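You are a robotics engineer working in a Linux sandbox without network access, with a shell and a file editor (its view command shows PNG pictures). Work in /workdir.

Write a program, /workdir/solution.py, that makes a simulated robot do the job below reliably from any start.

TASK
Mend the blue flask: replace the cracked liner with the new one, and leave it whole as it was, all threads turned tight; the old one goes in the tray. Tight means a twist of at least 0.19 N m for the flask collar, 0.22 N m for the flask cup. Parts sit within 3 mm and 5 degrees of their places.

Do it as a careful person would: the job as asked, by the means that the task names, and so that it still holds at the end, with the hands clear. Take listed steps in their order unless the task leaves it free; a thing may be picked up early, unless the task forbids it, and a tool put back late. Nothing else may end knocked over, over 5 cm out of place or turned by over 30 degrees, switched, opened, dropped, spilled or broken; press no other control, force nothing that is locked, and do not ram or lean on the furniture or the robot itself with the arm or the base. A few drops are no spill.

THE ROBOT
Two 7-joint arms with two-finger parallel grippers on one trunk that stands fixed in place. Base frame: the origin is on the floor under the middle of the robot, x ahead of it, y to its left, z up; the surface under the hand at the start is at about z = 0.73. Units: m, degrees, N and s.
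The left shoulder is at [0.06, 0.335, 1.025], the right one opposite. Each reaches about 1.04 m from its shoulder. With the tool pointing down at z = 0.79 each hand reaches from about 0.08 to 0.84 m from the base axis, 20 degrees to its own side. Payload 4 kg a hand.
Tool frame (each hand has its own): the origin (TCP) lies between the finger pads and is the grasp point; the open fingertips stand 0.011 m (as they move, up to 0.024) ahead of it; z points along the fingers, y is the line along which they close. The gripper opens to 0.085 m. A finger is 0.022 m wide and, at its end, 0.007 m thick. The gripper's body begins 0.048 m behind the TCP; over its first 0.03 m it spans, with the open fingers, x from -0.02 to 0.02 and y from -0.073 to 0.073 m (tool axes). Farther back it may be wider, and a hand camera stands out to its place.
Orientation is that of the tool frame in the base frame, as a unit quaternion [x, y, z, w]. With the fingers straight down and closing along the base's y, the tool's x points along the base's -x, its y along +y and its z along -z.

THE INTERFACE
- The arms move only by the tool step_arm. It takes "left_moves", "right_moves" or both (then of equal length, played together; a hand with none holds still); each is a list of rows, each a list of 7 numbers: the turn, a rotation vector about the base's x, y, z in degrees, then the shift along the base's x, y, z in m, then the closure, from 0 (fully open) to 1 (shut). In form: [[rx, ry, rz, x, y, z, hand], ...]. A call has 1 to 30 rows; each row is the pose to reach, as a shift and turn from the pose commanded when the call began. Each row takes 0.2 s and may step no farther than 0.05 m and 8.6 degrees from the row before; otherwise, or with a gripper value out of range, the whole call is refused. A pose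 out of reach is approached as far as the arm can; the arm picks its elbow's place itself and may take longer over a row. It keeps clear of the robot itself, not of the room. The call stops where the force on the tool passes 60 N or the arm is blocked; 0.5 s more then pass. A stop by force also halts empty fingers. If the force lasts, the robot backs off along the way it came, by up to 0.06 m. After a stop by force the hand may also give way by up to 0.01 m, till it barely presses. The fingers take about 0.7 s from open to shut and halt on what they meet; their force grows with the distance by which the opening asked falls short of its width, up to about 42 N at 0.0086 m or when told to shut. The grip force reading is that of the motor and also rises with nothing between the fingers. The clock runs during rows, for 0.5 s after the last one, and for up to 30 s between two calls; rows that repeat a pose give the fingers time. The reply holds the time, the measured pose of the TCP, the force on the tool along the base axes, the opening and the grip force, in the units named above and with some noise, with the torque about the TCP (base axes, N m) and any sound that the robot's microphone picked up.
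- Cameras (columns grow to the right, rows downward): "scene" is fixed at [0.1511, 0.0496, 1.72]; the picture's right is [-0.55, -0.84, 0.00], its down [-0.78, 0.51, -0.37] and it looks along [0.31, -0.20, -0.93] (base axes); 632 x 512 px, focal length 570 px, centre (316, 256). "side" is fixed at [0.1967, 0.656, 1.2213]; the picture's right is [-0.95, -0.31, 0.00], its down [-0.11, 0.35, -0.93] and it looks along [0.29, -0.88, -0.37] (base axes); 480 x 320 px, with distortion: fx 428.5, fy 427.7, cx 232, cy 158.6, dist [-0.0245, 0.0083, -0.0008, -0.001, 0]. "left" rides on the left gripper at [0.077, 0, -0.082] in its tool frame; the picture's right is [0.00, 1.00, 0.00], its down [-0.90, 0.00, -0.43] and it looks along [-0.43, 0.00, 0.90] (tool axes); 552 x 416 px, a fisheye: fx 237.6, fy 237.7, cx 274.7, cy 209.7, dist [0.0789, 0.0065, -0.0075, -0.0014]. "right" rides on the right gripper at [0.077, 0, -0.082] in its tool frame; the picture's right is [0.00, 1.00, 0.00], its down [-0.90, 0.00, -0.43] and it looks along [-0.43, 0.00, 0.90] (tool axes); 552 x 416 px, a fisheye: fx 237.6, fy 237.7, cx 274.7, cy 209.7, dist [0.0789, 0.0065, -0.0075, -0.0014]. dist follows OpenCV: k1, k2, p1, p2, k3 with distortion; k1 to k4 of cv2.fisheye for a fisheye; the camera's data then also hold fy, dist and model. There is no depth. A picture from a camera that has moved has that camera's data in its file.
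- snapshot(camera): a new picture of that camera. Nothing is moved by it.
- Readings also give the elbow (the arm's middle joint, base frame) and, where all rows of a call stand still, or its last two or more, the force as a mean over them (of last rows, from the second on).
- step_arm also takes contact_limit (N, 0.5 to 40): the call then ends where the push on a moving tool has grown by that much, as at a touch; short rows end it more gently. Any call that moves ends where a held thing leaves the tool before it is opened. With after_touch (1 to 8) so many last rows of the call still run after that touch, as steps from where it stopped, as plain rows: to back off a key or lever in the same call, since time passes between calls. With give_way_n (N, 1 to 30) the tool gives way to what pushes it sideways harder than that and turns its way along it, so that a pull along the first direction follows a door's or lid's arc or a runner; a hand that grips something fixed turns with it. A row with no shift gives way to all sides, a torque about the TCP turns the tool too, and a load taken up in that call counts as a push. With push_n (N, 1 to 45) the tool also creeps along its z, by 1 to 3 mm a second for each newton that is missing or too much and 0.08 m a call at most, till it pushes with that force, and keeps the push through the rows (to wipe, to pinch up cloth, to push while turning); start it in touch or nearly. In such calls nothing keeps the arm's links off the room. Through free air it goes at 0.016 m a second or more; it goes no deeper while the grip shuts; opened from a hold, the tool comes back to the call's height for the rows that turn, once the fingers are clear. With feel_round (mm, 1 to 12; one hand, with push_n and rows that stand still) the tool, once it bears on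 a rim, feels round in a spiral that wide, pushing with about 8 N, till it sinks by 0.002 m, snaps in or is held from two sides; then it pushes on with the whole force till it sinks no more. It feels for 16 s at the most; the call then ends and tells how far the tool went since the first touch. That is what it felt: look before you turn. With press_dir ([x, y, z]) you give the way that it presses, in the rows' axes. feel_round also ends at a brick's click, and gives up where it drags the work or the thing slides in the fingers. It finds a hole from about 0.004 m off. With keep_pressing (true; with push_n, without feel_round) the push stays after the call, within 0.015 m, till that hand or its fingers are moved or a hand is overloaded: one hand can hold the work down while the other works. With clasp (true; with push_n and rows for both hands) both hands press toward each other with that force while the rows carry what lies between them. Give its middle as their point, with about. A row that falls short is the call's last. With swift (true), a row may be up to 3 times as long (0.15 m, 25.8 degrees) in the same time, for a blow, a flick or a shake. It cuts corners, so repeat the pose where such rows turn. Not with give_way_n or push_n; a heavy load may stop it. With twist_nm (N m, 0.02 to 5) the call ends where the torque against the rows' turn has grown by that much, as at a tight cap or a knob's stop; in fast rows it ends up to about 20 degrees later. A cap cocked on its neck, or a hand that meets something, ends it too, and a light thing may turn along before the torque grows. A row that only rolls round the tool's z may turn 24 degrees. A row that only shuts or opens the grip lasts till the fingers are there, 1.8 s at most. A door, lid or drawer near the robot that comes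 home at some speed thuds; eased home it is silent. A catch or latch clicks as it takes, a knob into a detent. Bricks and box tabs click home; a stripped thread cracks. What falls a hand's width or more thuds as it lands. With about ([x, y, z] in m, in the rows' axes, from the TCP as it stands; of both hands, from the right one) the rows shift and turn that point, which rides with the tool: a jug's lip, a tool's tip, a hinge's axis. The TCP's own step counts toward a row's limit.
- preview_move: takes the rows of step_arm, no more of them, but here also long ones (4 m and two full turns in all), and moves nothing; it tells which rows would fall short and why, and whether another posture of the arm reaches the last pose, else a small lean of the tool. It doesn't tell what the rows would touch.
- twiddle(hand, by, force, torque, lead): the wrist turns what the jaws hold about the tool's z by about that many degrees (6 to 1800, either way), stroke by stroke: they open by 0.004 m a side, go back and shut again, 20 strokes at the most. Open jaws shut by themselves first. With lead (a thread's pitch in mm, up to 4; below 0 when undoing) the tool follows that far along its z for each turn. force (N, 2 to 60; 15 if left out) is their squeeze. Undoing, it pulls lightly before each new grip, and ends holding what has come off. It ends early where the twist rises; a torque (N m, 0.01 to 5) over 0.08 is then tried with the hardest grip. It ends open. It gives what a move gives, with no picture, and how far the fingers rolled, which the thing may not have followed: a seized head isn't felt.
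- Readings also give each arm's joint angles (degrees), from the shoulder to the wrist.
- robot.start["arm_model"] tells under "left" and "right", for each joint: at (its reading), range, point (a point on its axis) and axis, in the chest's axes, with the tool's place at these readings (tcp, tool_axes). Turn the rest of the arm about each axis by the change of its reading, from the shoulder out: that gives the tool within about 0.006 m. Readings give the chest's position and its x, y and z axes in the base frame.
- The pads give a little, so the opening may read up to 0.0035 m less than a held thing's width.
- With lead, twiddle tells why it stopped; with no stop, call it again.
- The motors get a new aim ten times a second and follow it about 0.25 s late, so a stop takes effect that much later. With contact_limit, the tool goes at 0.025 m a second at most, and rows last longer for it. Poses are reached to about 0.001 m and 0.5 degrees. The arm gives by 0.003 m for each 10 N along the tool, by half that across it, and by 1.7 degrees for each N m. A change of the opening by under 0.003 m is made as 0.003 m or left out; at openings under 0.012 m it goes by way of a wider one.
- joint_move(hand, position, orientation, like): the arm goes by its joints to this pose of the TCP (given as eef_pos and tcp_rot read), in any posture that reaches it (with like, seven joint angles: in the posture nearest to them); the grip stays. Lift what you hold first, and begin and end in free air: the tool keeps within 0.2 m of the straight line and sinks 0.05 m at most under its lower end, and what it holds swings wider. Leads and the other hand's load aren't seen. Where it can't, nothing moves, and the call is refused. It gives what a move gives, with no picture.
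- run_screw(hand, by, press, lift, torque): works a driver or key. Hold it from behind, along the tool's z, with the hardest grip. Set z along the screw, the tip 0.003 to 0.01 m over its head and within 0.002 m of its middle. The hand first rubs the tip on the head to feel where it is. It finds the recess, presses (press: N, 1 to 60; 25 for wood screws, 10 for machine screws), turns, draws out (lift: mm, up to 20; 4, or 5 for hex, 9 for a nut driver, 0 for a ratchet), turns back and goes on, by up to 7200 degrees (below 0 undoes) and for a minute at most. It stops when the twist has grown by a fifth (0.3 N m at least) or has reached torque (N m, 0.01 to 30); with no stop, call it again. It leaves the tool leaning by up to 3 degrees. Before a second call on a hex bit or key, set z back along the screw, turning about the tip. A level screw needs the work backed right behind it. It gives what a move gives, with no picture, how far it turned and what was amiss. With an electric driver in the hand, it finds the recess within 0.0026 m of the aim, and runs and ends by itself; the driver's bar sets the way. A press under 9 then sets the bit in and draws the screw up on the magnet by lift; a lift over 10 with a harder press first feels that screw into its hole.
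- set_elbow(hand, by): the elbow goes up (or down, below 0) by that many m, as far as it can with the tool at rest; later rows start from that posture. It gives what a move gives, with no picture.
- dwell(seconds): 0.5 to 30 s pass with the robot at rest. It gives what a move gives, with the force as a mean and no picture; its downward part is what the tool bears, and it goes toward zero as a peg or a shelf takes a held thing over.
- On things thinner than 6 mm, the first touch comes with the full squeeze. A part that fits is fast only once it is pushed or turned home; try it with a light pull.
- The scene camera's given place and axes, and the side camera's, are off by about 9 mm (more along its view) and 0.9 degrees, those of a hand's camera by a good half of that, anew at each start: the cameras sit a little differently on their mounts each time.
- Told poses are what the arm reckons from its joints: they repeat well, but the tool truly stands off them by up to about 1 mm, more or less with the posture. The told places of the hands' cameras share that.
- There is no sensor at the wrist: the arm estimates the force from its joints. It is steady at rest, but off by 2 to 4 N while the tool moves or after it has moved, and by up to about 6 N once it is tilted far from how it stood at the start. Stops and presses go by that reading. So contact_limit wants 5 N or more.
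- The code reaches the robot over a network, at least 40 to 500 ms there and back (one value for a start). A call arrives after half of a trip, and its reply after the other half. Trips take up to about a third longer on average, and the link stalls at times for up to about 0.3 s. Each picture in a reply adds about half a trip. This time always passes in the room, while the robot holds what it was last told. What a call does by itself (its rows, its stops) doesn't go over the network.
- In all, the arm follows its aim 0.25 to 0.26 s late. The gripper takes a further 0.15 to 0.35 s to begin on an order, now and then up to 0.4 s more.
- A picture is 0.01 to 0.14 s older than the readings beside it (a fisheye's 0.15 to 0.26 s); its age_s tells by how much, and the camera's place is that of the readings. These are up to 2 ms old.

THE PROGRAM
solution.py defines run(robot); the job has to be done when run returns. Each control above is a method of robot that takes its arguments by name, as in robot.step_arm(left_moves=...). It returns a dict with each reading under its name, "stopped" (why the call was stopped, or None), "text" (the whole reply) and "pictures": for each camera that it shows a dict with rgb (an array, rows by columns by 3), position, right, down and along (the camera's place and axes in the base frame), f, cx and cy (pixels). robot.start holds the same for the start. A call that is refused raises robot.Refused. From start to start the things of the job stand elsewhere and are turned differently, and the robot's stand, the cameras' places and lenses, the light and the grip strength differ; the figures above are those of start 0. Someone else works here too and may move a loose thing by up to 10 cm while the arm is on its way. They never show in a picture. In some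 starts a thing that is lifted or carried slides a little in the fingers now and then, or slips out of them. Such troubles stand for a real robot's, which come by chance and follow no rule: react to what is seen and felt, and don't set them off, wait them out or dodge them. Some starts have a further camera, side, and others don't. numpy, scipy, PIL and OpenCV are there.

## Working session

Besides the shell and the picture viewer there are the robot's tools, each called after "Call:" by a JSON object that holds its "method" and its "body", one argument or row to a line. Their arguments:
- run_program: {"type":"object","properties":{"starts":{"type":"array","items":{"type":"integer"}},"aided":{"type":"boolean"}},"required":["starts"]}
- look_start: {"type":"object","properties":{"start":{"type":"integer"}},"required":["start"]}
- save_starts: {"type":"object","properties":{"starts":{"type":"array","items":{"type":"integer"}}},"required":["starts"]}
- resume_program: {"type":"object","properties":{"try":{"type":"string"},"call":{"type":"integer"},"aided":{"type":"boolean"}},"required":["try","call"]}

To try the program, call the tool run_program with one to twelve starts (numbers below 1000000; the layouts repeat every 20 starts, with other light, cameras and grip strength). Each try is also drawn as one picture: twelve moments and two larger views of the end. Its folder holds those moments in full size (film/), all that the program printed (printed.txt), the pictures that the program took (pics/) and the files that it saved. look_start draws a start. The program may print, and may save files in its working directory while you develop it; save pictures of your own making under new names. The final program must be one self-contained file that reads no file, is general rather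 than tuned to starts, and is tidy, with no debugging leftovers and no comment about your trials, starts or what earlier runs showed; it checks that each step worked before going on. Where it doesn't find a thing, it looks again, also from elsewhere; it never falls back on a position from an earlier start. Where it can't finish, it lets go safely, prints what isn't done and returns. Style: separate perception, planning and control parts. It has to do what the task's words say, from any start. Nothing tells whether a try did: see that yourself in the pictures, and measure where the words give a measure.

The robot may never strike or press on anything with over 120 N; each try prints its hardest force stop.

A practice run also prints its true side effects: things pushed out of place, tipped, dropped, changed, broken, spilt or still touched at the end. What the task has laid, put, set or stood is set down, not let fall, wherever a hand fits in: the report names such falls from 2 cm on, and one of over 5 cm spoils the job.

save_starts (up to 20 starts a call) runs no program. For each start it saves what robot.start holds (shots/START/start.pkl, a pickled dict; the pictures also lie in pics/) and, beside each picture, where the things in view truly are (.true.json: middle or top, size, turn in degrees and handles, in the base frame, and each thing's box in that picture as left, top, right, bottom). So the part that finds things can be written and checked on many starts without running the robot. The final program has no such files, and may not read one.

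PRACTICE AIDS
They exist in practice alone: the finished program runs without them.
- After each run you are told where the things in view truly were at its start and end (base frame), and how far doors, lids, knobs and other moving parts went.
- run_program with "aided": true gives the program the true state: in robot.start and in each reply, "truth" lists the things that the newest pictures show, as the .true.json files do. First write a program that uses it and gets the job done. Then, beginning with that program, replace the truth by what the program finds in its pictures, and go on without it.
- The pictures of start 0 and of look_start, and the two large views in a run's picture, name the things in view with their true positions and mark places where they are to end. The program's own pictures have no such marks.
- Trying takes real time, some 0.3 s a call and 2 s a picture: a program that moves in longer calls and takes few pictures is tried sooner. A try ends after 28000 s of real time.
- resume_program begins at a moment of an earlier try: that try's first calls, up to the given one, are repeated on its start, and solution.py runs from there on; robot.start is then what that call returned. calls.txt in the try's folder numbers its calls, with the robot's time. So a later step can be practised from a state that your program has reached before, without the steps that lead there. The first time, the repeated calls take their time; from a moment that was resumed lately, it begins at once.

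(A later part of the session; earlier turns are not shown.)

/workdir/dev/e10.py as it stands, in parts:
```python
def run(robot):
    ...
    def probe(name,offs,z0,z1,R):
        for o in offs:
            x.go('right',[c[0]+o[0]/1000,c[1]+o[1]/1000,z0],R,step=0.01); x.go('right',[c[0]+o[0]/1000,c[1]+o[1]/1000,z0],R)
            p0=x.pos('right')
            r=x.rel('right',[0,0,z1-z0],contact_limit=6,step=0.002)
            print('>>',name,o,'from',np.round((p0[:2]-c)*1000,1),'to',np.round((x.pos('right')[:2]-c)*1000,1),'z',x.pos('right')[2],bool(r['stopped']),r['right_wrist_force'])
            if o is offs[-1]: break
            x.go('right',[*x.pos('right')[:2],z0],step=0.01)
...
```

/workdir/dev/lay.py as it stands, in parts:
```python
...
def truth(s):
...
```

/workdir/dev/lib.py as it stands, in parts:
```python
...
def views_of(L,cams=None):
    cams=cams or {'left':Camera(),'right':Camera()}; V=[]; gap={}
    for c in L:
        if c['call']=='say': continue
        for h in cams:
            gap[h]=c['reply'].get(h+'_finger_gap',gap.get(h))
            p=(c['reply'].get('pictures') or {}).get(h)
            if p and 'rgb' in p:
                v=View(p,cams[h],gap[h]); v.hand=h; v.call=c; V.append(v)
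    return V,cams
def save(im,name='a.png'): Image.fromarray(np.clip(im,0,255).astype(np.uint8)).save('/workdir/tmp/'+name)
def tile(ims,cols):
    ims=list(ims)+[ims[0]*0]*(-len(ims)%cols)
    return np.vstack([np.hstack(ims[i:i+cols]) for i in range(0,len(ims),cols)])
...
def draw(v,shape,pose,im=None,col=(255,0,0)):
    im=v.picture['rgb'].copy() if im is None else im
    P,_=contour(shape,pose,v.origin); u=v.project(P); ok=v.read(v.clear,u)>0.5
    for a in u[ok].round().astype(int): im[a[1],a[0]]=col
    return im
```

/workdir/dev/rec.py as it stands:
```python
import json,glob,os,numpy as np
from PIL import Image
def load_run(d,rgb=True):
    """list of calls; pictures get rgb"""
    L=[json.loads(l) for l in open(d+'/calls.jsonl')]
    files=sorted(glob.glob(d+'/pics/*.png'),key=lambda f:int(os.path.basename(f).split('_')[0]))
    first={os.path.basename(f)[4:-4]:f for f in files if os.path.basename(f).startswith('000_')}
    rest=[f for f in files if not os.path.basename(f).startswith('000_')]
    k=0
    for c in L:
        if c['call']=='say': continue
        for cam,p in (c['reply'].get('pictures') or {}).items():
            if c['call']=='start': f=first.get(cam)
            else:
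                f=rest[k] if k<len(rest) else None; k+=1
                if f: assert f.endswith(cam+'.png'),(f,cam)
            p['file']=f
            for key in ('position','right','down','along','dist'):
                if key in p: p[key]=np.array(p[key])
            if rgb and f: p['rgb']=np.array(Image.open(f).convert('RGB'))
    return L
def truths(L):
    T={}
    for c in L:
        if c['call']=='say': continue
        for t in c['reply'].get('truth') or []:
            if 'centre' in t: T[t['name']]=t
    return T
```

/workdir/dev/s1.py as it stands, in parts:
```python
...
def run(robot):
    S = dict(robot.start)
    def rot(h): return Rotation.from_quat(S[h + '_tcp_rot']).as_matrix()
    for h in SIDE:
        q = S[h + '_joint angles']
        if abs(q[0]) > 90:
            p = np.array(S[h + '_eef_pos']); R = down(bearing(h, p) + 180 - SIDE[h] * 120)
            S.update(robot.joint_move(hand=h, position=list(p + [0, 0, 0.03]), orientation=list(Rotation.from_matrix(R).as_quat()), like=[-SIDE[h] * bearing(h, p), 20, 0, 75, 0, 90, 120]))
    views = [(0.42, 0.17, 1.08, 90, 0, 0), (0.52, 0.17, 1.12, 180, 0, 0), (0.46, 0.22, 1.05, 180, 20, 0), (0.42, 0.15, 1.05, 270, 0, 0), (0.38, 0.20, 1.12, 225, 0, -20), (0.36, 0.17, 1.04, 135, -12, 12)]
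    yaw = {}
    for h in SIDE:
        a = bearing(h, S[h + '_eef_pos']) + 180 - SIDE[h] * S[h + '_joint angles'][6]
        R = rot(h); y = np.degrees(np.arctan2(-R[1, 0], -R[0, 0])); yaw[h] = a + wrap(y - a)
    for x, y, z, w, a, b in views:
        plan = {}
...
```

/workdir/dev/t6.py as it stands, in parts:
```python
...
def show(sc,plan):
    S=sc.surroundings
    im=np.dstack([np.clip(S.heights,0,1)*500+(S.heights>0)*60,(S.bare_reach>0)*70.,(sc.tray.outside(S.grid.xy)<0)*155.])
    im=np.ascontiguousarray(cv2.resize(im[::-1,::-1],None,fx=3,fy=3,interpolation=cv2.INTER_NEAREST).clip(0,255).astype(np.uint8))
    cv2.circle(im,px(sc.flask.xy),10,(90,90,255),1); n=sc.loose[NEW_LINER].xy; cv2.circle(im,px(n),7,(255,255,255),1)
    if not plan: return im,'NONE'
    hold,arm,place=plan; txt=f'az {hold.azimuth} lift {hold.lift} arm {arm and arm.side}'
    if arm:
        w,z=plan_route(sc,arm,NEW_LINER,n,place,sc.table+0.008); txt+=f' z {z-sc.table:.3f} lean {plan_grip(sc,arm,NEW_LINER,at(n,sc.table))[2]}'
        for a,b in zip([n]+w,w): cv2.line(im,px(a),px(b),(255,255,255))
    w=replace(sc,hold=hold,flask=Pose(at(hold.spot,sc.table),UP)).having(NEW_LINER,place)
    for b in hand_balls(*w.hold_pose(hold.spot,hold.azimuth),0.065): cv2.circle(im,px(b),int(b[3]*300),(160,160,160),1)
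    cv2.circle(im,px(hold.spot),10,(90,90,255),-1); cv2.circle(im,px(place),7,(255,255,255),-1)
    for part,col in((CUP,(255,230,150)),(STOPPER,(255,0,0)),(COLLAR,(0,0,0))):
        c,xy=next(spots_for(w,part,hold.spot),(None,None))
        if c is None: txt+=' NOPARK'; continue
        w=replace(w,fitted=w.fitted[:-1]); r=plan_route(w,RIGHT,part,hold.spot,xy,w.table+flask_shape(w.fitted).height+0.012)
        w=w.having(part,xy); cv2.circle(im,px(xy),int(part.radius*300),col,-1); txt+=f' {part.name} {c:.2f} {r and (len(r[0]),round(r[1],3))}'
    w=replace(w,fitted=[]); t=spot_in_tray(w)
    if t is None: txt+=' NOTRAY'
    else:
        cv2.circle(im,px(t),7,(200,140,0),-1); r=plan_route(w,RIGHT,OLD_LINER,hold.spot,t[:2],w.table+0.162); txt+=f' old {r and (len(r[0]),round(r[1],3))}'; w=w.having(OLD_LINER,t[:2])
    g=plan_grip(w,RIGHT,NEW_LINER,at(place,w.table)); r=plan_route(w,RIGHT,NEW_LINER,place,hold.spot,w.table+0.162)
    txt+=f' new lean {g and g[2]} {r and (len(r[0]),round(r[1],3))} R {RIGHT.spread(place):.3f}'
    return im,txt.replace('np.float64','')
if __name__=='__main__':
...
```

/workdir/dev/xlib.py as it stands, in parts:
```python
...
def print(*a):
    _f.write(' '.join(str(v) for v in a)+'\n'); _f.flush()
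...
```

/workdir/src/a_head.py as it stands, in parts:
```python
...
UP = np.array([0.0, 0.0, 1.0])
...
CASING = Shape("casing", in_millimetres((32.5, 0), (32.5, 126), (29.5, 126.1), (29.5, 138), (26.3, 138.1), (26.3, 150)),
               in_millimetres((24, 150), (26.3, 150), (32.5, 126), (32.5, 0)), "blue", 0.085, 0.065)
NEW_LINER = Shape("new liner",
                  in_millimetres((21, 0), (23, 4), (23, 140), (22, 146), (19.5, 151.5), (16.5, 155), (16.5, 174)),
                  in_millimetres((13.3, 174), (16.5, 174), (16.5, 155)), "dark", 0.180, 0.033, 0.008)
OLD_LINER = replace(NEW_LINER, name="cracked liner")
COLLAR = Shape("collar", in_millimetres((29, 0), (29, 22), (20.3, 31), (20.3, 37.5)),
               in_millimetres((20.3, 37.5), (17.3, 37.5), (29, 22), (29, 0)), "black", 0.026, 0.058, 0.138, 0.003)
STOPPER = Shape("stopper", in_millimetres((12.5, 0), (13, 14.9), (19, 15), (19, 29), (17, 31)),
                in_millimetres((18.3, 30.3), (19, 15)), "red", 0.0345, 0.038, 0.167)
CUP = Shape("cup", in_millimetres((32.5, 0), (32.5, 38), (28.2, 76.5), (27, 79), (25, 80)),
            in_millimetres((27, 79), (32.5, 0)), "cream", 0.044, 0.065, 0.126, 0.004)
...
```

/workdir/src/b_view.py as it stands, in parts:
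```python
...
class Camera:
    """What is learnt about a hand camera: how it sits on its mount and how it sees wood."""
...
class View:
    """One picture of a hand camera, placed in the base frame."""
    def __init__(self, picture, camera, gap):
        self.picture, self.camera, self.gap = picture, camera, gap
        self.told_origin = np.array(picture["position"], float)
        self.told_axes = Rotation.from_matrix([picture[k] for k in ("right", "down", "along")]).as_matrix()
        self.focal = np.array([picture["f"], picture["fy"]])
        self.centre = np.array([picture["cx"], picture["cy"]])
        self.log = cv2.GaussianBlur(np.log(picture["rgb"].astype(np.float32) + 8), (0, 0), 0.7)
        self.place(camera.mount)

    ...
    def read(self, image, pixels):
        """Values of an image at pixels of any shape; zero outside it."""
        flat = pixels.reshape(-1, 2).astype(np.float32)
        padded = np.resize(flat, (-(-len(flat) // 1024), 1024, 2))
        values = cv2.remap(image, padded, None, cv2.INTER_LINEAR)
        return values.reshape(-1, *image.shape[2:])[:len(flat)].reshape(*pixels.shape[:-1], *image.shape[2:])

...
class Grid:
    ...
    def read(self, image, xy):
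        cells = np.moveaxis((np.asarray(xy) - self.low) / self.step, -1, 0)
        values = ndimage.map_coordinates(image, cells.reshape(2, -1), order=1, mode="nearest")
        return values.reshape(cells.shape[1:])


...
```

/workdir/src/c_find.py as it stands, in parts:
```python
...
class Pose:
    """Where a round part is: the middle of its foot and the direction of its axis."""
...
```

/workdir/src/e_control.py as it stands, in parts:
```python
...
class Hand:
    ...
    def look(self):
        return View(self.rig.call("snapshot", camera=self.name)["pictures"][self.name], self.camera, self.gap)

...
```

Call:
{"method": "run_program", "body": {
  "starts": [120,121,125,129],
  "aided": true
}}

```text
start 120: the program ran to its end; ended at 748 s after 382 calls; force stops 0; side effects: none; picture: runs/014_start120/film.png
truly, at the start (base frame, m): flask casing middle [0.593, -0.05, 0.805], turned -63.0 degrees; new liner middle [0.469, 0.129, 0.817], turned -103.0 degrees; flask cup middle [0.593, -0.05, 0.896], turned -63.0 degrees; tray top [0.515, -0.29, 0.734], turned -90.0 degrees; tray middle [0.515, -0.29, 0.745], turned -90.0 degrees; leaflet middle [0.787, -0.216, 0.863], turned -88.0 degrees
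truly, at the end (base frame, m): flask casing middle [0.59, -0.049, 0.805], turned -66.0 degrees; new liner middle [0.59, -0.048, 0.825], turned 105.0 degrees; flask cup middle [0.59, -0.049, 0.896], turned 23.0 degrees; cracked liner middle [0.517, -0.291, 0.821], turned -85.0 degrees; tray top [0.515, -0.29, 0.734], turned -90.0 degrees; tray middle [0.515, -0.29, 0.745], turned -90.0 degrees; lemon box middle [0.565, 0.305, 0.739], turned -4.0 degrees; leaflet middle [0.787, -0.216, 0.863], turned -88.0 degrees; lime box middle [0.585, 0.385, 0.739], turned 3.0 degrees
truly, parts that move: teal mailer right inner wall turns from 90 (shut) to 0 (open) degrees: -0 at the start, -0 to -0 on the way, -0 at the end; teal mailer right wall top turns from 90 (shut) to 0 (open) degrees: -0 at the start, -0 to -0 on the way, -0 at the end; teal mailer right outer wall turns from 90 (shut) to 0 (open) degrees: -0 at the start, -0 to -0 on the way, -0 at the end; teal mailer right front ear turns from 90 (shut) to 0 (open) degrees: -0 at the start, -0 to -0 on the way, -0 at the end; teal mailer right back ear turns from 90 (shut) to 0 (open) degrees: 0 at the start, 0 to 0 on the way, 0 at the end; teal mailer right lid wing turns from 90 (shut) to 0 (open) degrees: 0 at the start, 0 to 0 on the way, 0 at the end

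start 121: the program ran to its end; ended at 323 s after 161 calls; force stops 0; side effects: vac casing is still touched; vac liner is still touched; picture: runs/014_start121/film.png
truly, at the start (base frame, m): flask casing middle [0.311, 0.143, 0.805], turned -142.0 degrees; new liner middle [0.428, 0.115, 0.817], turned -56.0 degrees; flask cup middle [0.311, 0.143, 0.896], turned -142.0 degrees; tray top [0.464, -0.04, 0.734], turned 83.0 degrees; lime box middle [0.485, 0.485, 0.739], turned 3.0 degrees; lemon box middle [0.465, 0.405, 0.739], turned -4.0 degrees; teal mailer right inner wall middle [0.345, 0.508, 0.731], turned to -0.0 degrees (shut 90.0, open 0.0); teal mailer right back ear middle [0.417, 0.569, 0.731], turned to 0.0 degrees (shut 90.0, open 0.0); teal mailer right wall top middle [0.345, 0.535, 0.731], turned to -0.0 degrees (shut 90.0, open 0.0); teal mailer right lid wing middle [0.493, 0.577, 0.731], turned to 0.0 degrees (shut 90.0, open 0.0); teal mailer right outer wall middle [0.345, 0.562, 0.731], turned to -0.0 degrees (shut 90.0, open 0.0); teal mailer right front ear middle [0.273, 0.569, 0.731], turned to -0.0 degrees (shut 90.0, open 0.0)
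truly, at the end (base frame, m): flask casing middle [0.311, 0.142, 0.805], turned -143.0 degrees; new liner middle [0.311, 0.142, 0.825], turned -43.0 degrees; flask stopper middle [0.381, -0.16, 0.745], turned -165.0 degrees; flask collar middle [0.281, -0.101, 0.748], turned -144.0 degrees; flask cup middle [0.281, 0.001, 0.77], turned 0.0 degrees; cracked liner middle [0.463, -0.041, 0.821], turned -160.0 degrees; tray top [0.464, -0.04, 0.734], turned 83.0 degrees; tray middle [0.464, -0.04, 0.745], turned 83.0 degrees; lemon box middle [0.465, 0.405, 0.739], turned -4.0 degrees; teal mailer right inner wall middle [0.345, 0.508, 0.731], turned to -0.0 degrees (shut 90.0, open 0.0); lime box middle [0.485, 0.485, 0.739], turned 3.0 degrees; teal mailer right outer wall middle [0.345, 0.562, 0.731], turned to -0.0 degrees (shut 90.0, open 0.0); teal mailer right back ear middle [0.417, 0.569, 0.731], turned to 0.0 degrees (shut 90.0, open 0.0)
truly, parts that move: teal mailer right inner wall turns from 90 (shut) to 0 (open) degrees: -0 at the start, -0 to -0 on the way, -0 at the end; teal mailer right back ear turns from 90 (shut) to 0 (open) degrees: 0 at the start, 0 to 0 on the way, 0 at the end; teal mailer right wall top turns from 90 (shut) to 0 (open) degrees: -0 at the start, -0 to -0 on the way, -0 at the end; teal mailer right lid wing turns from 90 (shut) to 0 (open) degrees: 0 at the start, 0 to 0 on the way, 0 at the end; teal mailer right outer wall turns from 90 (shut) to 0 (open) degrees: -0 at the start, -0 to -0 on the way, -0 at the end; teal mailer right front ear turns from 90 (shut) to 0 (open) degrees: -0 at the start, -0 to -0 on the way, -0 at the end; teal mailer front wall turns from 90 (shut) to 0 (open) degrees: 0 at the start, 0 to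 0 on the way, 0 at the end; teal mailer back wall turns from 90 (shut) to 0 (open) degrees: -0 at the start, -0 to -0 on the way, -0 at the end
Not done: the new liner does not go into its place

start 125: the program ran to its end; ended at 377 s after 183 calls; force stops 0; side effects: vac casing is still touched; vac collar is still touched; picture: runs/014_start125/film.png
truly, at the start (base frame, m): flask casing middle [0.453, 0.132, 0.805], turned -162.0 degrees; new liner middle [0.33, 0.096, 0.817], turned -113.0 degrees; flask cup middle [0.453, 0.132, 0.896], turned -162.0 degrees; tray top [0.415, -0.19, 0.734], turned -90.0 degrees; tray middle [0.415, -0.19, 0.745], turned -90.0 degrees; leaflet middle [0.672, 0.069, 0.863], turned -96.0 degrees; lemon box middle [0.465, 0.405, 0.739], turned -4.0 degrees
truly, at the end (base frame, m): flask casing middle [0.453, 0.131, 0.805], turned -162.0 degrees; new liner middle [0.453, 0.132, 0.825], turned -121.0 degrees; flask stopper middle [0.36, -0.038, 0.745], turned -167.0 degrees; flask collar middle [0.452, 0.133, 0.9], turned -72.0 degrees; flask cup middle [0.461, -0.02, 0.77], turned -10.0 degrees; cracked liner middle [0.416, -0.192, 0.821], turned 170.0 degrees; tray top [0.415, -0.19, 0.734], turned -90.0 degrees; leaflet middle [0.672, 0.069, 0.863], turned -96.0 degrees; lemon box middle [0.465, 0.405, 0.739], turned -4.0 degrees; tray middle [0.415, -0.19, 0.745], turned -90.0 degrees; lime box middle [0.485, 0.485, 0.739], turned 3.0 degrees; teal mailer right inner wall middle [0.345, 0.508, 0.731], turned to -0.0 degrees (shut 90.0, open 0.0); teal mailer right wall top middle [0.345, 0.535, 0.731], turned to -0.0 degrees (shut 90.0, open 0.0); teal mailer right back ear middle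 [0.417, 0.569, 0.731], turned to 0.0 degrees (shut 90.0, open 0.0)
truly, parts that move: teal mailer right inner wall turns from 90 (shut) to 0 (open) degrees: -0 at the start, -0 to -0 on the way, -0 at the end; teal mailer right wall top turns from 90 (shut) to 0 (open) degrees: -0 at the start, -0 to -0 on the way, -0 at the end; teal mailer right back ear turns from 90 (shut) to 0 (open) degrees: 0 at the start, 0 to 0 on the way, 0 at the end; teal mailer right outer wall turns from 90 (shut) to 0 (open) degrees: -0 at the start, -0 to -0 on the way, -0 at the end; teal mailer right lid wing turns from 90 (shut) to 0 (open) degrees: 0 at the start, 0 to 0 on the way, 0 at the end; teal mailer right front ear turns from 90 (shut) to 0 (open) degrees: -0 at the start, -0 to -0 on the way, -0 at the end; teal mailer lid turns from 90 (shut) to 0 (open) degrees: -0 at the start, -0 to -0 on the way, -0 at the end
Not done: the collar does not go into its place

start 129: the program ran to its end; ended at 419 s after 185 calls; force stops 0; side effects: vac casing is still touched; vac collar is still touched; picture: runs/014_start129/film.png
truly, at the start (base frame, m): flask casing middle [0.416, 0.104, 0.805], turned -72.0 degrees; new liner middle [0.551, 0.118, 0.817], turned -117.0 degrees; flask cup middle [0.416, 0.104, 0.896], turned -72.0 degrees; tray top [0.515, -0.19, 0.734], turned -90.0 degrees; tray middle [0.515, -0.19, 0.745], turned -90.0 degrees; lemon box middle [0.565, 0.405, 0.739], turned -4.0 degrees; teal mailer right inner wall middle [0.445, 0.508, 0.731], turned to -0.0 degrees (shut 90.0, open 0.0); lime box middle [0.585, 0.485, 0.739], turned 3.0 degrees; teal mailer right wall top middle [0.445, 0.535, 0.731], turned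 to -0.0 degrees (shut 90.0, open 0.0); teal mailer right outer wall middle [0.445, 0.562, 0.731], turned to -0.0 degrees (shut 90.0, open 0.0); teal mailer right front ear middle [0.373, 0.569, 0.731], turned to -0.0 degrees (shut 90.0, open 0.0); teal mailer right back ear middle [0.517, 0.569, 0.731], turned to 0.0 degrees (shut 90.0, open 0.0)
truly, at the end (base frame, m): flask casing middle [0.417, 0.104, 0.805], turned -71.0 degrees; new liner middle [0.417, 0.104, 0.825], turned -110.0 degrees; flask stopper middle [0.381, -0.041, 0.745], turned -80.0 degrees; flask collar middle [0.417, 0.105, 0.901], turned 52.0 degrees; flask cup middle [0.481, -0.019, 0.77], turned 78.0 degrees; cracked liner middle [0.517, -0.19, 0.821], turned -98.0 degrees; tray top [0.515, -0.19, 0.734], turned -90.0 degrees; tray middle [0.515, -0.19, 0.745], turned -90.0 degrees; lemon box middle [0.565, 0.405, 0.739], turned -4.0 degrees; leaflet middle [0.817, 0.069, 0.863], turned -77.0 degrees; teal mailer right inner wall middle [0.445, 0.508, 0.731], turned to -0.0 degrees (shut 90.0, open 0.0); lime box middle [0.585, 0.485, 0.739], turned 3.0 degrees; teal mailer right wall top middle [0.445, 0.535, 0.731], turned to -0.0 degrees (shut 90.0, open 0.0)
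truly, parts that move: teal mailer right inner wall turns from 90 (shut) to 0 (open) degrees: -0 at the start, -0 to -0 on the way, -0 at the end; teal mailer right wall top turns from 90 (shut) to 0 (open) degrees: -0 at the start, -0 to -0 on the way, -0 at the end; teal mailer right outer wall turns from 90 (shut) to 0 (open) degrees: -0 at the start, -0 to -0 on the way, -0 at the end; teal mailer right front ear turns from 90 (shut) to 0 (open) degrees: -0 at the start, -0 to -0 on the way, -0 at the end; teal mailer right back ear turns from 90 (shut) to 0 (open) degrees: 0 at the start, 0 to 0 on the way, 0 at the end; teal mailer right lid wing turns from 90 (shut) to 0 (open) degrees: 0 at the start, 0 to 0 on the way, 0 at the end
Not done: the collar does not go into its place
```

```bash
cd /workdir; cat > dev/show.py <<'EOF'
import sys,json,glob,re,numpy as np
np.set_printoptions(precision=4,suppress=True,linewidth=200)
# show.py run [from_call] [to_call] [flags: c calls, t truth]
d=glob.glob('/workdir/runs/*'+sys.argv[1]+'*')[-1] if not sys.argv[1].startswith('/') else sys.argv[1]
a=int(sys.argv[2]) if len(sys.argv)>2 else 0; b=int(sys.argv[3]) if len(sys.argv)>3 else 10**6; fl=sys.argv[4] if len(sys.argv)>4 else ''
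last={}; t=0
for l in open(d+'/calls.jsonl'):
    c=json.loads(l)
    if c['call']!='say': t=c['reply'].get('time_s',t)
    ch=[]
    if c['call']!='say':
        for x in c['reply'].get('truth') or []:
            if 'centre' in x and re.search('flask|liner|tray',x['name']):
                v=(*x['centre'],x.get('tilt',0),x.get('yaw',0)); o=last.get(x['name'])
                if o is None or np.abs(np.array(v[:3])-o[:3]).max()>0.0015 or abs(v[3]-o[3])>1 or ('y' in fl and abs(v[4]-o[4])>2):
                    ch.append(f"{x['name'].replace('flask ','')} {v[:3]} t{v[3]} y{v[4]:.0f}"); last[x['name']]=v
    if not a<=c['n']<=b: continue
    if c['call']=='say': print(c['n'],f'{t:.0f}s',c['text'].replace('np.float64','').replace('np.float32','')[:230]); continue
    r=c['reply']
    if ch and 't' in fl: print(c['n'],'   T',*ch,sep=' | ')
    if 'c' in fl and c['call'] not in('snapshot','start'):
        h='left' if 'left_moves' in c['args'] and 'right_moves' not in c['args'] or c['args'].get('hand')=='left' else 'right'
        print(c['n'],f'{t:.0f}s','/'.join(c['stack'][-4:-1]),h[0],r[h+'_eef_pos'],'F',r[h+'_wrist_force'],'gap',r[h+'_finger_gap'],(r['stopped'] or '')[:70],r.get('sound') or r.get('sounds') or '')
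    elif r.get('stopped') and 's' in fl: print(c['n'],'STOP',r['stopped'][:100])
EOF
python dev/show.py 014_start120 0 999 t
```

```text
0 |    T | casing (0.593, -0.05, 0.805) t0 y-63 | new liner (0.469, 0.129, 0.817) t0 y-103 | cup (0.593, -0.05, 0.896) t0 y-63 | tray (0.515, -0.29, 0.745) t0 y-90
18 30s calib 2758 0.294117294899229 [0.6634 0.5889 0.7142 0.3316 0.388  0.4899]
18 30s find flask [0.6596] [((0.53), (0.53), [0.592, -0.0492])]
18 30s find new liner [0.784] [((0.37), (0.38), [0.4688, 0.1285])]
18 30s tray 0.8 Tray(xy=array([ 0.518, -0.292]), yaw=np.int64(0))
18 30s cal 0.7297992328846755 [-0.0774  0.4015 -0.241  -0.0008 -0.0029  0.0046] [0.0871 0.4776] [ 0.0636  0.0696 -0.3479  0.0008  0.0015 -0.0196] [0.0813 0.4507]
18 30s plan 0.012 15 0.3083669094249319
18 30s hold Hold(azimuth=-95, spot=array([ 0.592 , -0.0492]), lift=0.0) None [0.4688 0.1285]
24 58s side [ 0.5901 -0.0505  0.7298] 0.5
26 61s side [ 0.5903 -0.05    0.7298] 0.46
28 |    T | casing (0.591, -0.05, 0.805) t0 y-63 | cup (0.591, -0.05, 0.896) t0 y-63
34 79s flask ['cracked liner', 'collar', 'stopper', 'cup'] [ 0.5912 -0.0497  0.7298] 0.39 [array([ 0.5918, -0.0507]), array([ 0.5906, -0.0491])]
38 |    T | cup (0.591, -0.049, 0.899) t0 y147
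38 93s unscrew cup 0 [ 0.5916 -0.0499  0.9031] [-0.1 -0.8 -0.5] [ 0.3461 -0.219   1.3129]
44 |    T | cup (0.591, -0.05, 0.901) t0 y-3
44 109s unscrew cup 1 [ 0.591  -0.0504  0.9047] [ 2.5  0.3 -0.4] [ 0.3029 -0.137   1.3092]
50 |    T | cup (0.591, -0.051, 0.903) t0 y-153
50 124s unscrew cup 2 [ 0.591  -0.0502  0.9066] [-0.3  0.  -2.2] [ 0.294  -0.114   1.2989]
52 |    T | cup (0.592, -0.051, 0.914) t0 y-153
52 126s pull False [ 0.0005 -0.0005  0.0112] [-1.1  0.2 -2.4]
53 |    T | cup (0.591, -0.051, 0.985) t0 y-153
55 |    T | cup (0.46, -0.1, 0.984) t1 y134
56 |    T | stopper (0.592, -0.05, 0.913) t0 y-63 | collar (0.591, -0.05, 0.887) t0 y-63 | cracked liner (0.592, -0.05, 0.825) t0 y-63
56 133s load cup nominal [ 0.4605 -0.0996  0.942 ] fit [ 0.4601 -0.1003  0.9442] [-0.0072 -0.0084  0.9999] 0.5
57 |    T | cup (0.459, -0.101, 0.797) t0 y133
58 |    T | cup (0.46, -0.101, 0.77) t0 y134
58 138s down cup True [ 0.0003 -0.0005 -0.0011]
67 154s flask ['cracked liner', 'collar', 'stopper'] [ 0.5912 -0.0497  0.7298] 0.35 [array([ 0.5925, -0.051 ]), array([ 0.5906, -0.0497])]
72 |    T | stopper (0.591, -0.049, 0.933) t0 y-63
73 |    T | stopper (0.591, -0.05, 0.942) t0 y-63
75 |    T | stopper (0.459, 0.001, 0.942) t0 y39
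76 172s load stopper nominal [0.4594 0.0006 0.9262] fit [0.4579 0.0023 0.9274] [ 0.0701 -0.0805  0.9943] 0.46
77 |    T | stopper (0.461, 0.0, 0.771) t0 y38
78 |    T | stopper (0.461, 0.001, 0.746) t0 y38
78 177s down stopper True [ 0.001  -0.0001 -0.0002]
86 191s flask ['cracked liner', 'collar'] [ 0.5915 -0.05    0.7298] 0.34 [array([ 0.5922, -0.0507]), array([ 0.5909, -0.0497])]
91 206s unscrew collar 0 [ 0.5913 -0.0502  0.8962] [-0.8 -0.2  0.2] [ 0.3409 -0.209   1.3129]
97 |    T | collar (0.591, -0.05, 0.89) t0 y-3
97 222s unscrew collar 1 [ 0.5913 -0.0502  0.8977] [0.  0.4 0.2] [ 0.3261 -0.1791  1.3141]
103 |    T | collar (0.591, -0.049, 0.892) t0 y-153
103 237s unscrew collar 2 [ 0.5915 -0.05    0.8984] [ 0.8 -2.4 -0.3] [ 0.3121 -0.1521  1.3111]
105 |    T | casing (0.591, -0.05, 0.807) t0 y-63 | collar (0.591, -0.049, 0.894) t0 y-154 | cracked liner (0.591, -0.05, 0.827) t0 y-63
105 239s pull True [-0.0001 -0.0002  0.0017] [ 0.3 -1.5 -1.9]
111 256s unscrew collar 3 [ 0.591  -0.0504  0.9007] [-0.5 -1.1 -1. ] [ 0.3001 -0.126   1.3042]
113 |    T | collar (0.591, -0.05, 0.907) t0 y57
113 258s pull False [0.0004 0.0001 0.0124] [ 0.2 -0.2 -1.4]
114 |    T | collar (0.591, -0.05, 0.947) t0 y57
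115 |    T | collar (0.555, -0.143, 0.947) t0 y-101
116 |    T | collar (0.54, -0.18, 0.948) t0 y-164
117 267s load collar nominal [ 0.5402 -0.1798  0.9268] fit [ 0.5401 -0.1784  0.9275] [-0.0018  0.0052  1.    ] 0.32
118 |    T | collar (0.54, -0.18, 0.775) t1 y-164
119 |    T | collar (0.54, -0.181, 0.749) t0 y-164
119 272s down collar True [-0.0003 -0.0007 -0.0021]
129 294s flask ['cracked liner'] [ 0.5918 -0.051   0.7298] 0.32 [array([ 0.5918, -0.0513]), array([ 0.59  , -0.0494])]
134 |    T | cracked liner (0.592, -0.051, 0.846) t0 y-62
135 |    T | cracked liner (0.591, -0.051, 0.983) t0 y-62
136 |    T | cracked liner (0.518, -0.293, 0.984) t0 y-85
137 312s load cracked liner nominal [ 0.5183 -0.2919  0.8949] fit [ 0.5179 -0.292   0.8935] [-0.0188 -0.0059  0.9998] 0.37
138 |    T | cracked liner (0.517, -0.292, 0.848) t0 y-85
139 |    T | cracked liner (0.517, -0.292, 0.821) t0 y-85
139 317s down cracked liner True [-0.0001  0.0007 -0.0015]
147 332s flask [] [ 0.5918 -0.051   0.7298] 0.37 [array([ 0.5918, -0.0516]), array([ 0.59  , -0.0497])]
151 338s find new liner [0.6861 0.2984] [((0.35), (0.37), [0.4698, 0.1283]), ((0.09), (0.15), [0.4905, 0.083])]
153 340s find new liner [0.7776] [((0.39), (0.39), [0.4698, 0.1283])]
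157 |    T | new liner (0.47, 0.129, 0.982) t0 y-103
158 |    T | new liner (0.592, -0.051, 0.982) t0 y-124
159 351s load new liner nominal [ 0.5922 -0.0507  0.895 ] fit [ 0.5926 -0.0504  0.8917] [-0.0214 -0.0157  0.9996] 0.36
161 |    T | new liner (0.592, -0.05, 0.902) t0 y-124
162 |    T | casing (0.591, -0.05, 0.805) t0 y-63 | new liner (0.591, -0.05, 0.825) t1 y-124
163 363s seat new liner True [0.0004 0.001  0.0005]
170 376s flask ['new liner'] [ 0.5909 -0.05    0.7298] 0.33 [array([ 0.5918, -0.051 ]), array([ 0.5906, -0.05  ])]
175 385s find collar [0.3707 0.2207 0.2006 0.1822] [((0.42), (0.42), [0.5395, -0.1804]), ((0.08), (0.12), [0.6095, -0.2447]), ((0.08), (0.12), [0.4233, -0.2417]), ((0.07), (0.08), [0.5194, -0.2758])]
177 388s find collar [0.2933 0.1927 0.1633 0.1614] [((0.4), (0.4), [0.54, -0.1804]), ((0.08), (0.09), [0.522, -0.2619]), ((0.17), (0.17), [0.4332, -0.2427]), ((0.06), (0.1), [0.583, -0.0664])]
181 |    T | collar (0.54, -0.179, 0.749) t0 y-164
182 |    T | collar (0.54, -0.18, 0.946) t0 y-164
183 |    T | collar (0.59, -0.049, 0.946) t1 y-124
184 401s load collar nominal [ 0.5909 -0.0498  0.9267] fit [ 0.5911 -0.05    0.926 ] [ 0.0115 -0.0004  0.9999] 0.41
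186 |    T | collar (0.591, -0.05, 0.893) t0 y-124
186 406s seat collar True [ 0.001  -0.0005  0.0059]
193 |    T | collar (0.591, -0.05, 0.891) t0 y26
195 427s screw collar 0 False 210 [ 0.5912 -0.0502  0.8981] -0.04 -0.18
203 |    T | collar (0.591, -0.05, 0.889) t0 y176
205 449s screw collar 1 False 420 [ 0.5911 -0.0503  0.8966] -0.09 -0.13
213 |    T | collar (0.591, -0.05, 0.887) t0 y-33
215 473s screw collar 2 False 630 [ 0.5911 -0.0502  0.8947] -0.04 0.0
225 492s screw collar 3 True 710 [ 0.5914 -0.0495  0.8931] -0.08 -0.13
230 497s tight 23.3 0.19
234 502s tight 21.5 0.17
238 507s tight 19.4 0.14
242 511s tight 17.5 0.21
246 516s tight 15.4 0.19
250 521s tight 13.9 0.32
251 |    T | new liner (0.589, -0.05, 0.825) t0 y106
254 526s tight 12.6 0.87
258 532s tight 11.3 1.42
266 546s flask ['new liner', 'collar'] [ 0.5903 -0.05    0.7298] 0.37 [array([ 0.5909, -0.05  ]), array([ 0.59  , -0.0497])]
272 557s find stopper [0.8185] [((0.64), (0.64), [0.461, 0.0004])]
274 560s find stopper [0.7451] [((0.53), (0.53), [0.4617, 0.0007])]
279 |    T | stopper (0.461, 0.001, 0.943) t0 y38
281 |    T | stopper (0.591, -0.05, 0.942) t0 y-63
282 576s load stopper nominal [ 0.5902 -0.0505  0.9261] fit [ 0.5878 -0.0518  0.9239] [0.0412 0.0248 0.9988] 0.47
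284 |    T | stopper (0.591, -0.05, 0.913) t0 y-63
284 579s seat stopper True [ 0.0001 -0.0005 -0.0001]
291 592s flask ['new liner', 'collar', 'stopper'] [ 0.5903 -0.05    0.7298] 0.39 [array([ 0.5912, -0.0504]), array([ 0.59  , -0.0497])]
295 599s find cup [0.7638] [((0.55), (0.55), [0.4593, -0.1008])]
297 601s find cup [0.69] [((0.44), (0.44), [0.4598, -0.101])]
302 |    T | cup (0.459, -0.101, 0.983) t0 y134
303 |    T | cup (0.59, -0.05, 0.982) t0 y-154
304 616s load cup nominal [ 0.5906 -0.0501  0.9419] fit [ 0.5903 -0.0498  0.9453] [ 0.0004 -0.0016  1.    ] 0.47
306 |    T | cup (0.59, -0.05, 0.906) t0 y-154
307 |    T | cup (0.59, -0.05, 0.902) t0 y-153
307 623s seat cup True [ 0.0003 -0.0003  0.0057]
314 |    T | cup (0.59, -0.05, 0.9) t0 y-2
316 641s screw cup 0 False 210 [ 0.5906 -0.0505  0.9031] -0.13 -0.16
324 |    T | cup (0.591, -0.05, 0.897) t0 y148
326 662s screw cup 1 False 420 [ 0.5908 -0.0502  0.9009] -0.05 -0.05
336 683s screw cup 2 True 539 [ 0.5914 -0.0502  0.8995] 0.01 -0.3
338 |    T | stopper (0.589, -0.05, 0.913) t0 y-63
341 688s tight -14.1 0.17
345 694s tight -15.9 0.1
349 699s tight -17.3 0.57
353 704s tight -18.3 1.13
354 |    T | casing (0.589, -0.049, 0.805) t0 y-67
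357 709s tight -20.1 1.47
361 714s tight -21.6 1.51
362 |    T | collar (0.589, -0.049, 0.887) t0 y-130
365 718s tight -24.2 1.07
369 723s tight -26.4 0.95
371 |    T | casing (0.591, -0.049, 0.805) t0 y-66 | new liner (0.59, -0.048, 0.825) t0 y105 | stopper (0.59, -0.048, 0.913) t0 y-66 | collar (0.591, -0.049, 0.887) t0 y-128
377 738s flask ['new liner', 'collar', 'stopper', 'cup'] [ 0.5904 -0.0483  0.7298] 0.37 [array([ 0.5912, -0.0491]), array([ 0.5897, -0.0479])]
```

```bash
cd /workdir; grep -o '"text": "[^"]*"' runs/014_start120/calls.jsonl | tr '\\' '\n' | grep -viE "^n?(left|right|chest|time_s)|text" | sed 's/[0-9.-]\+/#/g' | sort | uniq -c | sort -rn | head; python dev/show.py 014_start121 0 999 t | tail -32; python dev/show.py 014_start121 155 999 c
```

```text
      9 nstopped in row # (right hand): the force on the tool changed by as much as was asked; the commanded pose now lies on the row's line, as far along as the tool got"
      2 nstopped in row # (right hand): the torque grew by the amount asked; the commanded pose is now the measured one"
96 207s unscrew collar 1 [0.3089 0.1407 0.8988] [-4.5 -0.1  2.8] [ 0.142 -0.082  1.355]
102 |    T | collar (0.312, 0.142, 0.892) t0 y129 | cracked liner (0.312, 0.142, 0.825) t0 y-144
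102 222s unscrew collar 2 [0.3094 0.1411 0.8997] [-2.7 -0.8  0.1] [ 0.1459 -0.083   1.3549]
104 223s pull True [ 0.0004 -0.0002  0.0009] [ 1.1 -0.6 -0.7]
106 |    T | casing (0.311, 0.141, 0.806) t0 y-143
110 |    T | collar (0.312, 0.142, 0.895) t1 y-21
110 238s unscrew collar 3 [0.311  0.1407 0.9012] [-0.6 -0.1  0.4] [ 0.1421 -0.0831  1.3551]
112 |    T | collar (0.312, 0.142, 0.907) t1 y-21 | cracked liner (0.31, 0.142, 0.826) t0 y-134
112 240s pull False [0.0005 0.0002 0.0122] [1.4 0.3 0.2]
113 |    T | collar (0.312, 0.142, 0.947) t1 y-21
114 |    T | collar (0.28, -0.1, 0.943) t1 y-144
115 245s load collar nominal [ 0.2798 -0.0998  0.9269] fit [ 0.2766 -0.1033  0.9256] [0.0887 0.0941 0.9916] 0.16
116 |    T | collar (0.281, -0.102, 0.771) t0 y-144
117 |    T | collar (0.281, -0.101, 0.749) t0 y-144
117 249s down collar True [-0.0001  0.      0.0026]
125 263s flask ['cracked liner'] [0.3119 0.1408 0.7306] 0.3 [array([0.3119, 0.1408]), array([0.3082, 0.1404])]
130 |    T | cracked liner (0.312, 0.142, 0.846) t1 y-134
131 |    T | cracked liner (0.311, 0.141, 0.983) t1 y-133
133 |    T | cracked liner (0.463, -0.041, 0.983) t1 y-159
134 279s load cracked liner nominal [ 0.4637 -0.0424  0.8954] fit [ 0.4615 -0.044   0.8968] [0.0019 0.0006 1.    ] 0.33
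135 |    T | cracked liner (0.464, -0.041, 0.847) t0 y-160
136 |    T | cracked liner (0.464, -0.041, 0.821) t0 y-160
136 284s down cracked liner True [ 0.0002  0.0002 -0.0008]
145 298s flask [] [0.3116 0.1401 0.7306] 0.36 [array([0.3119, 0.1408]), array([0.3098, 0.1398])]
150 304s find new liner [0.5996 0.4152 0.3585 0.3562] [((0.38), (0.39), [0.4273, 0.1128]), ((0.1), (0.15), [0.377, 0.0345]), ((0.15), (0.15), [0.3348, 0.149]), ((0.09), (0.09), [0.5143, 0.0265])]
152 306s find new liner [0.6464 0.4316 0.3764 0.3697] [((0.4), (0.41), [0.4273, 0.1128]), ((0.12), (0.16), [0.3793, 0.0375]), ((0.15), (0.15), [0.3383, 0.1488]), ((0.09), (0.09), [0.5093, 0.0415])]
156 |    T | new liner (0.428, 0.114, 0.978) t0 y-55
157 |    T | new liner (0.312, 0.143, 0.972) t0 y-43
158 314s load new liner nominal [0.3119 0.1412 0.8953] fit [0.3081 0.1341 0.8912] [0.025  0.0494 0.9985] 0.37
160 |    T | new liner (0.312, 0.142, 0.892) t0 y-43
161 |    T | new liner (0.311, 0.142, 0.825) t0 y-43
161 323s seat new liner True [-0.0001  0.0006  0.0099]
155 310s grip/set_gap/rows r [0.4275, 0.113, 0.91] F [0.9, -0.3, 2.0] gap 0.032  
156 312s bring/go/move r [0.4271, 0.1124, 1.0756] F [1.2, -0.4, -1.2] gap 0.032  
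157 314s bring/go/move r [0.3115, 0.1411, 1.0747] F [0.0, -1.7, -1.5] gap 0.032  
158 314s load new liner nominal [0.3119 0.1412 0.8953] fit [0.3081 0.1341 0.8912] [0.025  0.0494 0.9985] 0.37
160 319s put_on/feel/move r [0.3115, 0.1407, 0.995] F [0.0, 0.0, -0.2] gap 0.032  
161 323s put_on/feel/move r [0.3111, 0.1406, 0.9279] F [1.7, -0.1, 0.2] gap 0.032 stopped in row 19 (right hand): the force on the tool changed by as mu 
161 323s seat new liner True [-0.0001  0.0006  0.0099]
```

```bash
cd /workdir; for s in 125 129; do python dev/show.py 014_start$s 0 999 t | grep -vE "find|unscrew|  T" | tail -22;  python dev/show.py 014_start$s 172 999 ct; done
```

```text
26 53s side [0.4529 0.1305 0.7297] 0.43
34 71s flask ['cracked liner', 'collar', 'stopper', 'cup'] [0.4529 0.1311 0.7297] 0.4 [array([0.4536, 0.1308]), array([0.4523, 0.1314])]
52 118s pull False [ 0.     -0.0003  0.0119] [-0.3 -0.1 -1.7]
55 123s load cup nominal [ 0.46   -0.0198  0.9421] fit [ 0.4601 -0.0197  0.9412] [-0.0384 -0.032   0.9988] 0.51
57 128s down cup True [ 0.0008 -0.0006 -0.0001]
66 145s flask ['cracked liner', 'collar', 'stopper'] [0.4533 0.1308 0.7297] 0.41 [array([0.4539, 0.1311]), array([0.4526, 0.1308])]
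74 160s load stopper nominal [ 0.3596 -0.0401  0.9269] fit [ 0.3576 -0.042   0.926 ] [0.0624 0.0515 0.9967] 0.52
76 165s down stopper True [0.0001 0.0002 0.0005]
84 180s flask ['cracked liner', 'collar'] [0.4533 0.1311 0.7297] 0.39 [array([0.4539, 0.1314]), array([0.4526, 0.1311])]
103 226s pull True [ 0.0002 -0.0005  0.001 ] [-1.8 -0.1 -2.1]
111 243s pull False [-0.0002  0.0001  0.0119] [-3.   0.4 -1.2]
114 249s load collar nominal [ 0.2601 -0.0205  0.9264] fit [ 0.2593 -0.0209  0.9271] [-0.007 -0.002  1.   ] 0.22
116 254s down collar True [ 0.0006 -0.0005 -0.0011]
125 271s flask ['cracked liner'] [0.4526 0.1305 0.7297] 0.38 [array([0.4536, 0.1302]), array([0.4523, 0.1308])]
133 287s load cracked liner nominal [ 0.4161 -0.1905  0.8952] fit [ 0.413  -0.1917  0.8913] [-0.0109 -0.0074  0.9999] 0.3
135 292s down cracked liner True [ 0.0001 -0.0005  0.0002]
144 308s flask [] [0.4526 0.1305 0.7297] 0.41 [array([0.4539, 0.1299]), array([0.4523, 0.1302])]
157 327s load new liner nominal [0.4536 0.1311 0.8949] fit [0.4555 0.1334 0.8943] [-0.0248 -0.027   0.9993] 0.46
161 338s seat new liner True [0.0017 0.0011 0.0001]
168 351s flask ['new liner'] [0.4523 0.1308 0.7297] 0.34 [array([0.4539, 0.1305]), array([0.4523, 0.1308])]
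181 373s load collar nominal [0.4523 0.1309 0.9249] fit [0.4535 0.1304 0.9244] [-0.0114  0.0006  0.9999] 0.21
183 377s seat collar True [0.0006 0.0002 0.0132]
172 357s find collar [0.4268] [((0.46), (0.49), [0.2606, -0.02])]
173 359s fly/go/move r [0.2609, -0.0208, 0.8277] F [-1.1, 0.8, -0.2] gap 0.0575  
174 359s find collar [0.3812 0.1567 0.1561] [((0.47), (0.47), [0.2603, -0.0202]), ((0.05), (0.07), [0.2008, 0.077]), ((0.06), (0.09), [0.1991, -0.0755])]
175 361s close_on/set_gap/rows r [0.2608, -0.0207, 0.828] F [-1.2, 0.6, -0.3] gap 0.0828  
176 362s close_on/go/move r [0.2592, -0.0198, 0.7968] F [-1.4, -0.6, 0.6] gap 0.0828  
177 365s close_on/feel/move r [0.2606, -0.0204, 0.7555] F [-0.8, 0.0, 0.7] gap 0.0828  
178 367s grip/set_gap/rows r [0.2615, -0.0203, 0.7563] F [-1.7, 0.4, -0.8] gap 0.0584  
179 |    T | collar (0.262, -0.02, 0.947) t0 y-169
179 370s bring/go/move r [0.2613, -0.0207, 0.9541] F [-1.5, -0.1, 0.5] gap 0.0584  
180 |    T | collar (0.452, 0.133, 0.945) t0 y-72
180 373s bring/go/move r [0.4522, 0.1319, 0.9515] F [-1.3, 0.3, 0.4] gap 0.0584  
181 373s load collar nominal [0.4523 0.1309 0.9249] fit [0.4535 0.1304 0.9244] [-0.0114  0.0006  0.9999] 0.21
183 |    T | collar (0.452, 0.133, 0.9) t1 y-72
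183 377s put_on/feel/move r [0.4528, 0.132, 0.9075] F [-0.8, -1.5, 1.8] gap 0.0584 stopped in row 14 (right hand): the force on the tool changed by as mu 
183 377s seat collar True [0.0006 0.0002 0.0132]
26 62s side [0.4162 0.1052 0.7307] 0.49
34 82s flask ['cracked liner', 'collar', 'stopper', 'cup'] [0.4159 0.1055 0.7307] 0.47 [array([0.4162, 0.1052]), array([0.4153, 0.1052])]
52 132s pull False [-0.0005  0.      0.0123] [ 1.4 -0.2 -0.1]
56 140s load cup nominal [ 0.48   -0.0196  0.9436] fit [ 0.4804 -0.0193  0.9445] [-0.0063 -0.0064  1.    ] 0.48
58 146s down cup True [-0.0003 -0.     -0.0012]
67 164s flask ['cracked liner', 'collar', 'stopper'] [0.4162 0.1052 0.7307] 0.43 [array([0.4168, 0.1055]), array([0.4156, 0.1049])]
75 180s load stopper nominal [ 0.3794 -0.0401  0.9275] fit [ 0.3769 -0.0424  0.9253] [0.0522 0.0423 0.9977] 0.49
77 185s down stopper True [ 0.0009 -0.0002 -0.0001]
85 201s flask ['cracked liner', 'collar'] [0.4162 0.1052 0.7307] 0.39 [array([0.4168, 0.1058]), array([0.4156, 0.1049])]
104 252s pull True [-0.0002 -0.0008  0.0015] [-0.4  1.2 -1.4]
112 272s pull False [-0.0004  0.0005  0.0122] [ 0.   1.4 -1. ]
116 278s load collar nominal [ 0.5597 -0.0802  0.9279] fit [ 0.5597 -0.0802  0.9279] [-0.0003  0.0028  1.    ] 0.3
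118 284s down collar True [ 0.      0.0006 -0.0012]
127 301s flask ['cracked liner'] [0.4171 0.1046 0.7307] 0.35 [array([0.4171, 0.1046]), array([0.4153, 0.1046])]
135 319s load cracked liner nominal [ 0.5181 -0.19    0.8959] fit [ 0.5182 -0.1899  0.8952] [-0.0162 -0.0054  0.9999] 0.46
137 324s down cracked liner True [ 0.0002  0.0004 -0.0002]
146 342s flask [] [0.4159 0.1046 0.7307] 0.46 [array([0.4165, 0.1046]), array([0.4153, 0.1046])]
159 363s load new liner nominal [0.4172 0.1045 0.896 ] fit [0.4147 0.1015 0.8936] [0.01   0.016  0.9998] 0.38
163 375s seat new liner True [0.0015 0.0005 0.0004]
170 389s flask ['new liner'] [0.4162 0.1049 0.7307] 0.36 [array([0.4165, 0.1055]), array([0.4159, 0.1046])]
183 414s load collar nominal [0.416  0.105  0.9268] fit [0.4178 0.1042 0.9246] [-0.0027  0.0026  1.    ] 0.22
185 419s seat collar True [ 0.0007 -0.0002  0.0142]
172 396s fly/go/move r [0.5598, -0.0798, 1.0003] F [1.9, 2.5, -0.7] gap 0.0569  
173 397s fly/go/move r [0.5596, -0.0797, 1.0004] F [2.0, 2.4, -0.6] gap 0.0569  
174 397s find collar [0.3785 0.2277 0.1999] [((0.47), (0.47), [0.5605, -0.0782]), ((0.08), (0.11), [0.6095, -0.1434]), ((0.08), (0.09), [0.52, -0.1724])]
175 400s fly/go/move r [0.5609, -0.0774, 0.8282] F [0.3, 2.2, 0.3] gap 0.0569  
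176 400s find collar [0.2927 0.1387 0.1319 0.1225] [((0.41), (0.41), [0.5603, -0.0787]), ((0.08), (0.08), [0.4503, -0.1367]), ((0.06), (0.07), [0.5578, -0.1342]), ((0.08), (0.08), [0.6047, -0.1761])]
177 402s close_on/set_gap/rows r [0.5609, -0.0773, 0.8284] F [0.1, 2.1, 0.2] gap 0.0828  
178 403s close_on/go/move r [0.56, -0.0789, 0.7978] F [1.2, 1.1, -0.5] gap 0.0828  
179 406s close_on/feel/move r [0.5609, -0.0787, 0.7564] F [0.3, 1.4, -0.2] gap 0.0828  
180 408s grip/set_gap/rows r [0.5608, -0.0787, 0.757] F [0.2, 1.3, 0.0] gap 0.058  
181 |    T | collar (0.561, -0.079, 0.946) t0 y-6
181 411s bring/go/move r [0.5605, -0.0785, 0.9545] F [1.0, 0.8, -1.7] gap 0.058  
182 |    T | collar (0.417, 0.105, 0.945) t1 y52
182 414s bring/go/move r [0.4166, 0.1054, 0.9531] F [0.0, 0.9, -0.5] gap 0.0576  
183 414s load collar nominal [0.416  0.105  0.9268] fit [0.4178 0.1042 0.9246] [-0.0027  0.0026  1.    ] 0.22
185 |    T | collar (0.417, 0.105, 0.901) t0 y52
185 419s put_on/feel/move r [0.4175, 0.1051, 0.9092] F [-0.7, 1.5, 2.7] gap 0.0576 stopped in row 14 (right hand): the force on the tool changed by as mu 
185 419s seat collar True [ 0.0007 -0.0002  0.0142]
```

```bash
cd /workdir; cat >> dev/lib.py <<'EOF'
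import re
def job_run(d):
    """calls, views (with the run's own calibration); each view gets .n, .tcp, .R, .truth, .stack"""
    d=glob.glob('/workdir/runs/*'+d+'*')[-1] if not d.startswith('/') else d
    L=load_run(d); C={h:Camera() for h in('left','right')}; table=0.73
    for c in L:
        if c['call']=='say' and c['text'].startswith('cal '):
            x=np.array([float(v) for v in re.findall(r'-?\d+\.\d*(?:e-?\d+)?',c['text'])]); table=x[0]
            C['left'].mount,C['left'].wood,C['right'].mount,C['right'].wood=x[1:7],x[7:9],x[9:15],x[15:17]
    V=[]; R={}
    for c in L:
        if c['call']=='say': continue
        R.update(c['reply'])
        for h in C:
            p=(c['reply'].get('pictures') or {}).get(h)
            if p and 'rgb' in p:
                v=View(p,C[h],R[h+'_finger_gap']); v.hand=h; v.n=c['n']; v.stack=c['stack']; v.table=table
                v.tcp=np.array(R[h+'_eef_pos']); v.R=Rotation.from_quat(R[h+'_tcp_rot']).as_matrix(); v.readings=dict(R)
                v.truth={t['name'].replace('flask ',''):t for t in c['reply'].get('truth') or [] if 'centre' in t}; V.append(v)
    return L,V
PARTS={p.name:p for p in(CUP,COLLAR,STOPPER,NEW_LINER,OLD_LINER,CASING)}
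def true_foot(v,name):
    t=v.truth.get(name); return None if t is None else np.array(t['centre'])-UP*{'collar':0.0185,'stopper':0.0155}.get(name,PARTS[name].height/2)
def gam(im,g=0.7): return np.ascontiguousarray((255*(im/255.)**g).astype(np.uint8))
EOF
cat > dev/t7.py <<'EOF'
exec(open('/workdir/dev/lib.py').read())
ims=[]
for d in sys.argv[1:]:
    L,V=job_run(d); names={c['n']:c['text'][5:].split(' nominal')[0] for c in L if c['call']=='say' and c['text'].startswith('load')}
    for v in V:
        if v.n in names:
            p=PARTS[names[v.n]]; f=true_foot(v,p.name)
            im=gam(v.picture['rgb']); im2=im.copy()
            im2[(v.clear<0.5)&(cv2.dilate(v.clear,np.ones((3,3)))>0.5)]=(0,255,0)
            if f is not None: draw(v,p,Pose(f,UP),im2)
            ims.append(cv2.resize(im2[130:416,130:420],None,fx=1.2,fy=1.2))
save(tile(ims,4))
EOF
python dev/t7.py 014_start121 014_start120
```

```text
(no output)
```

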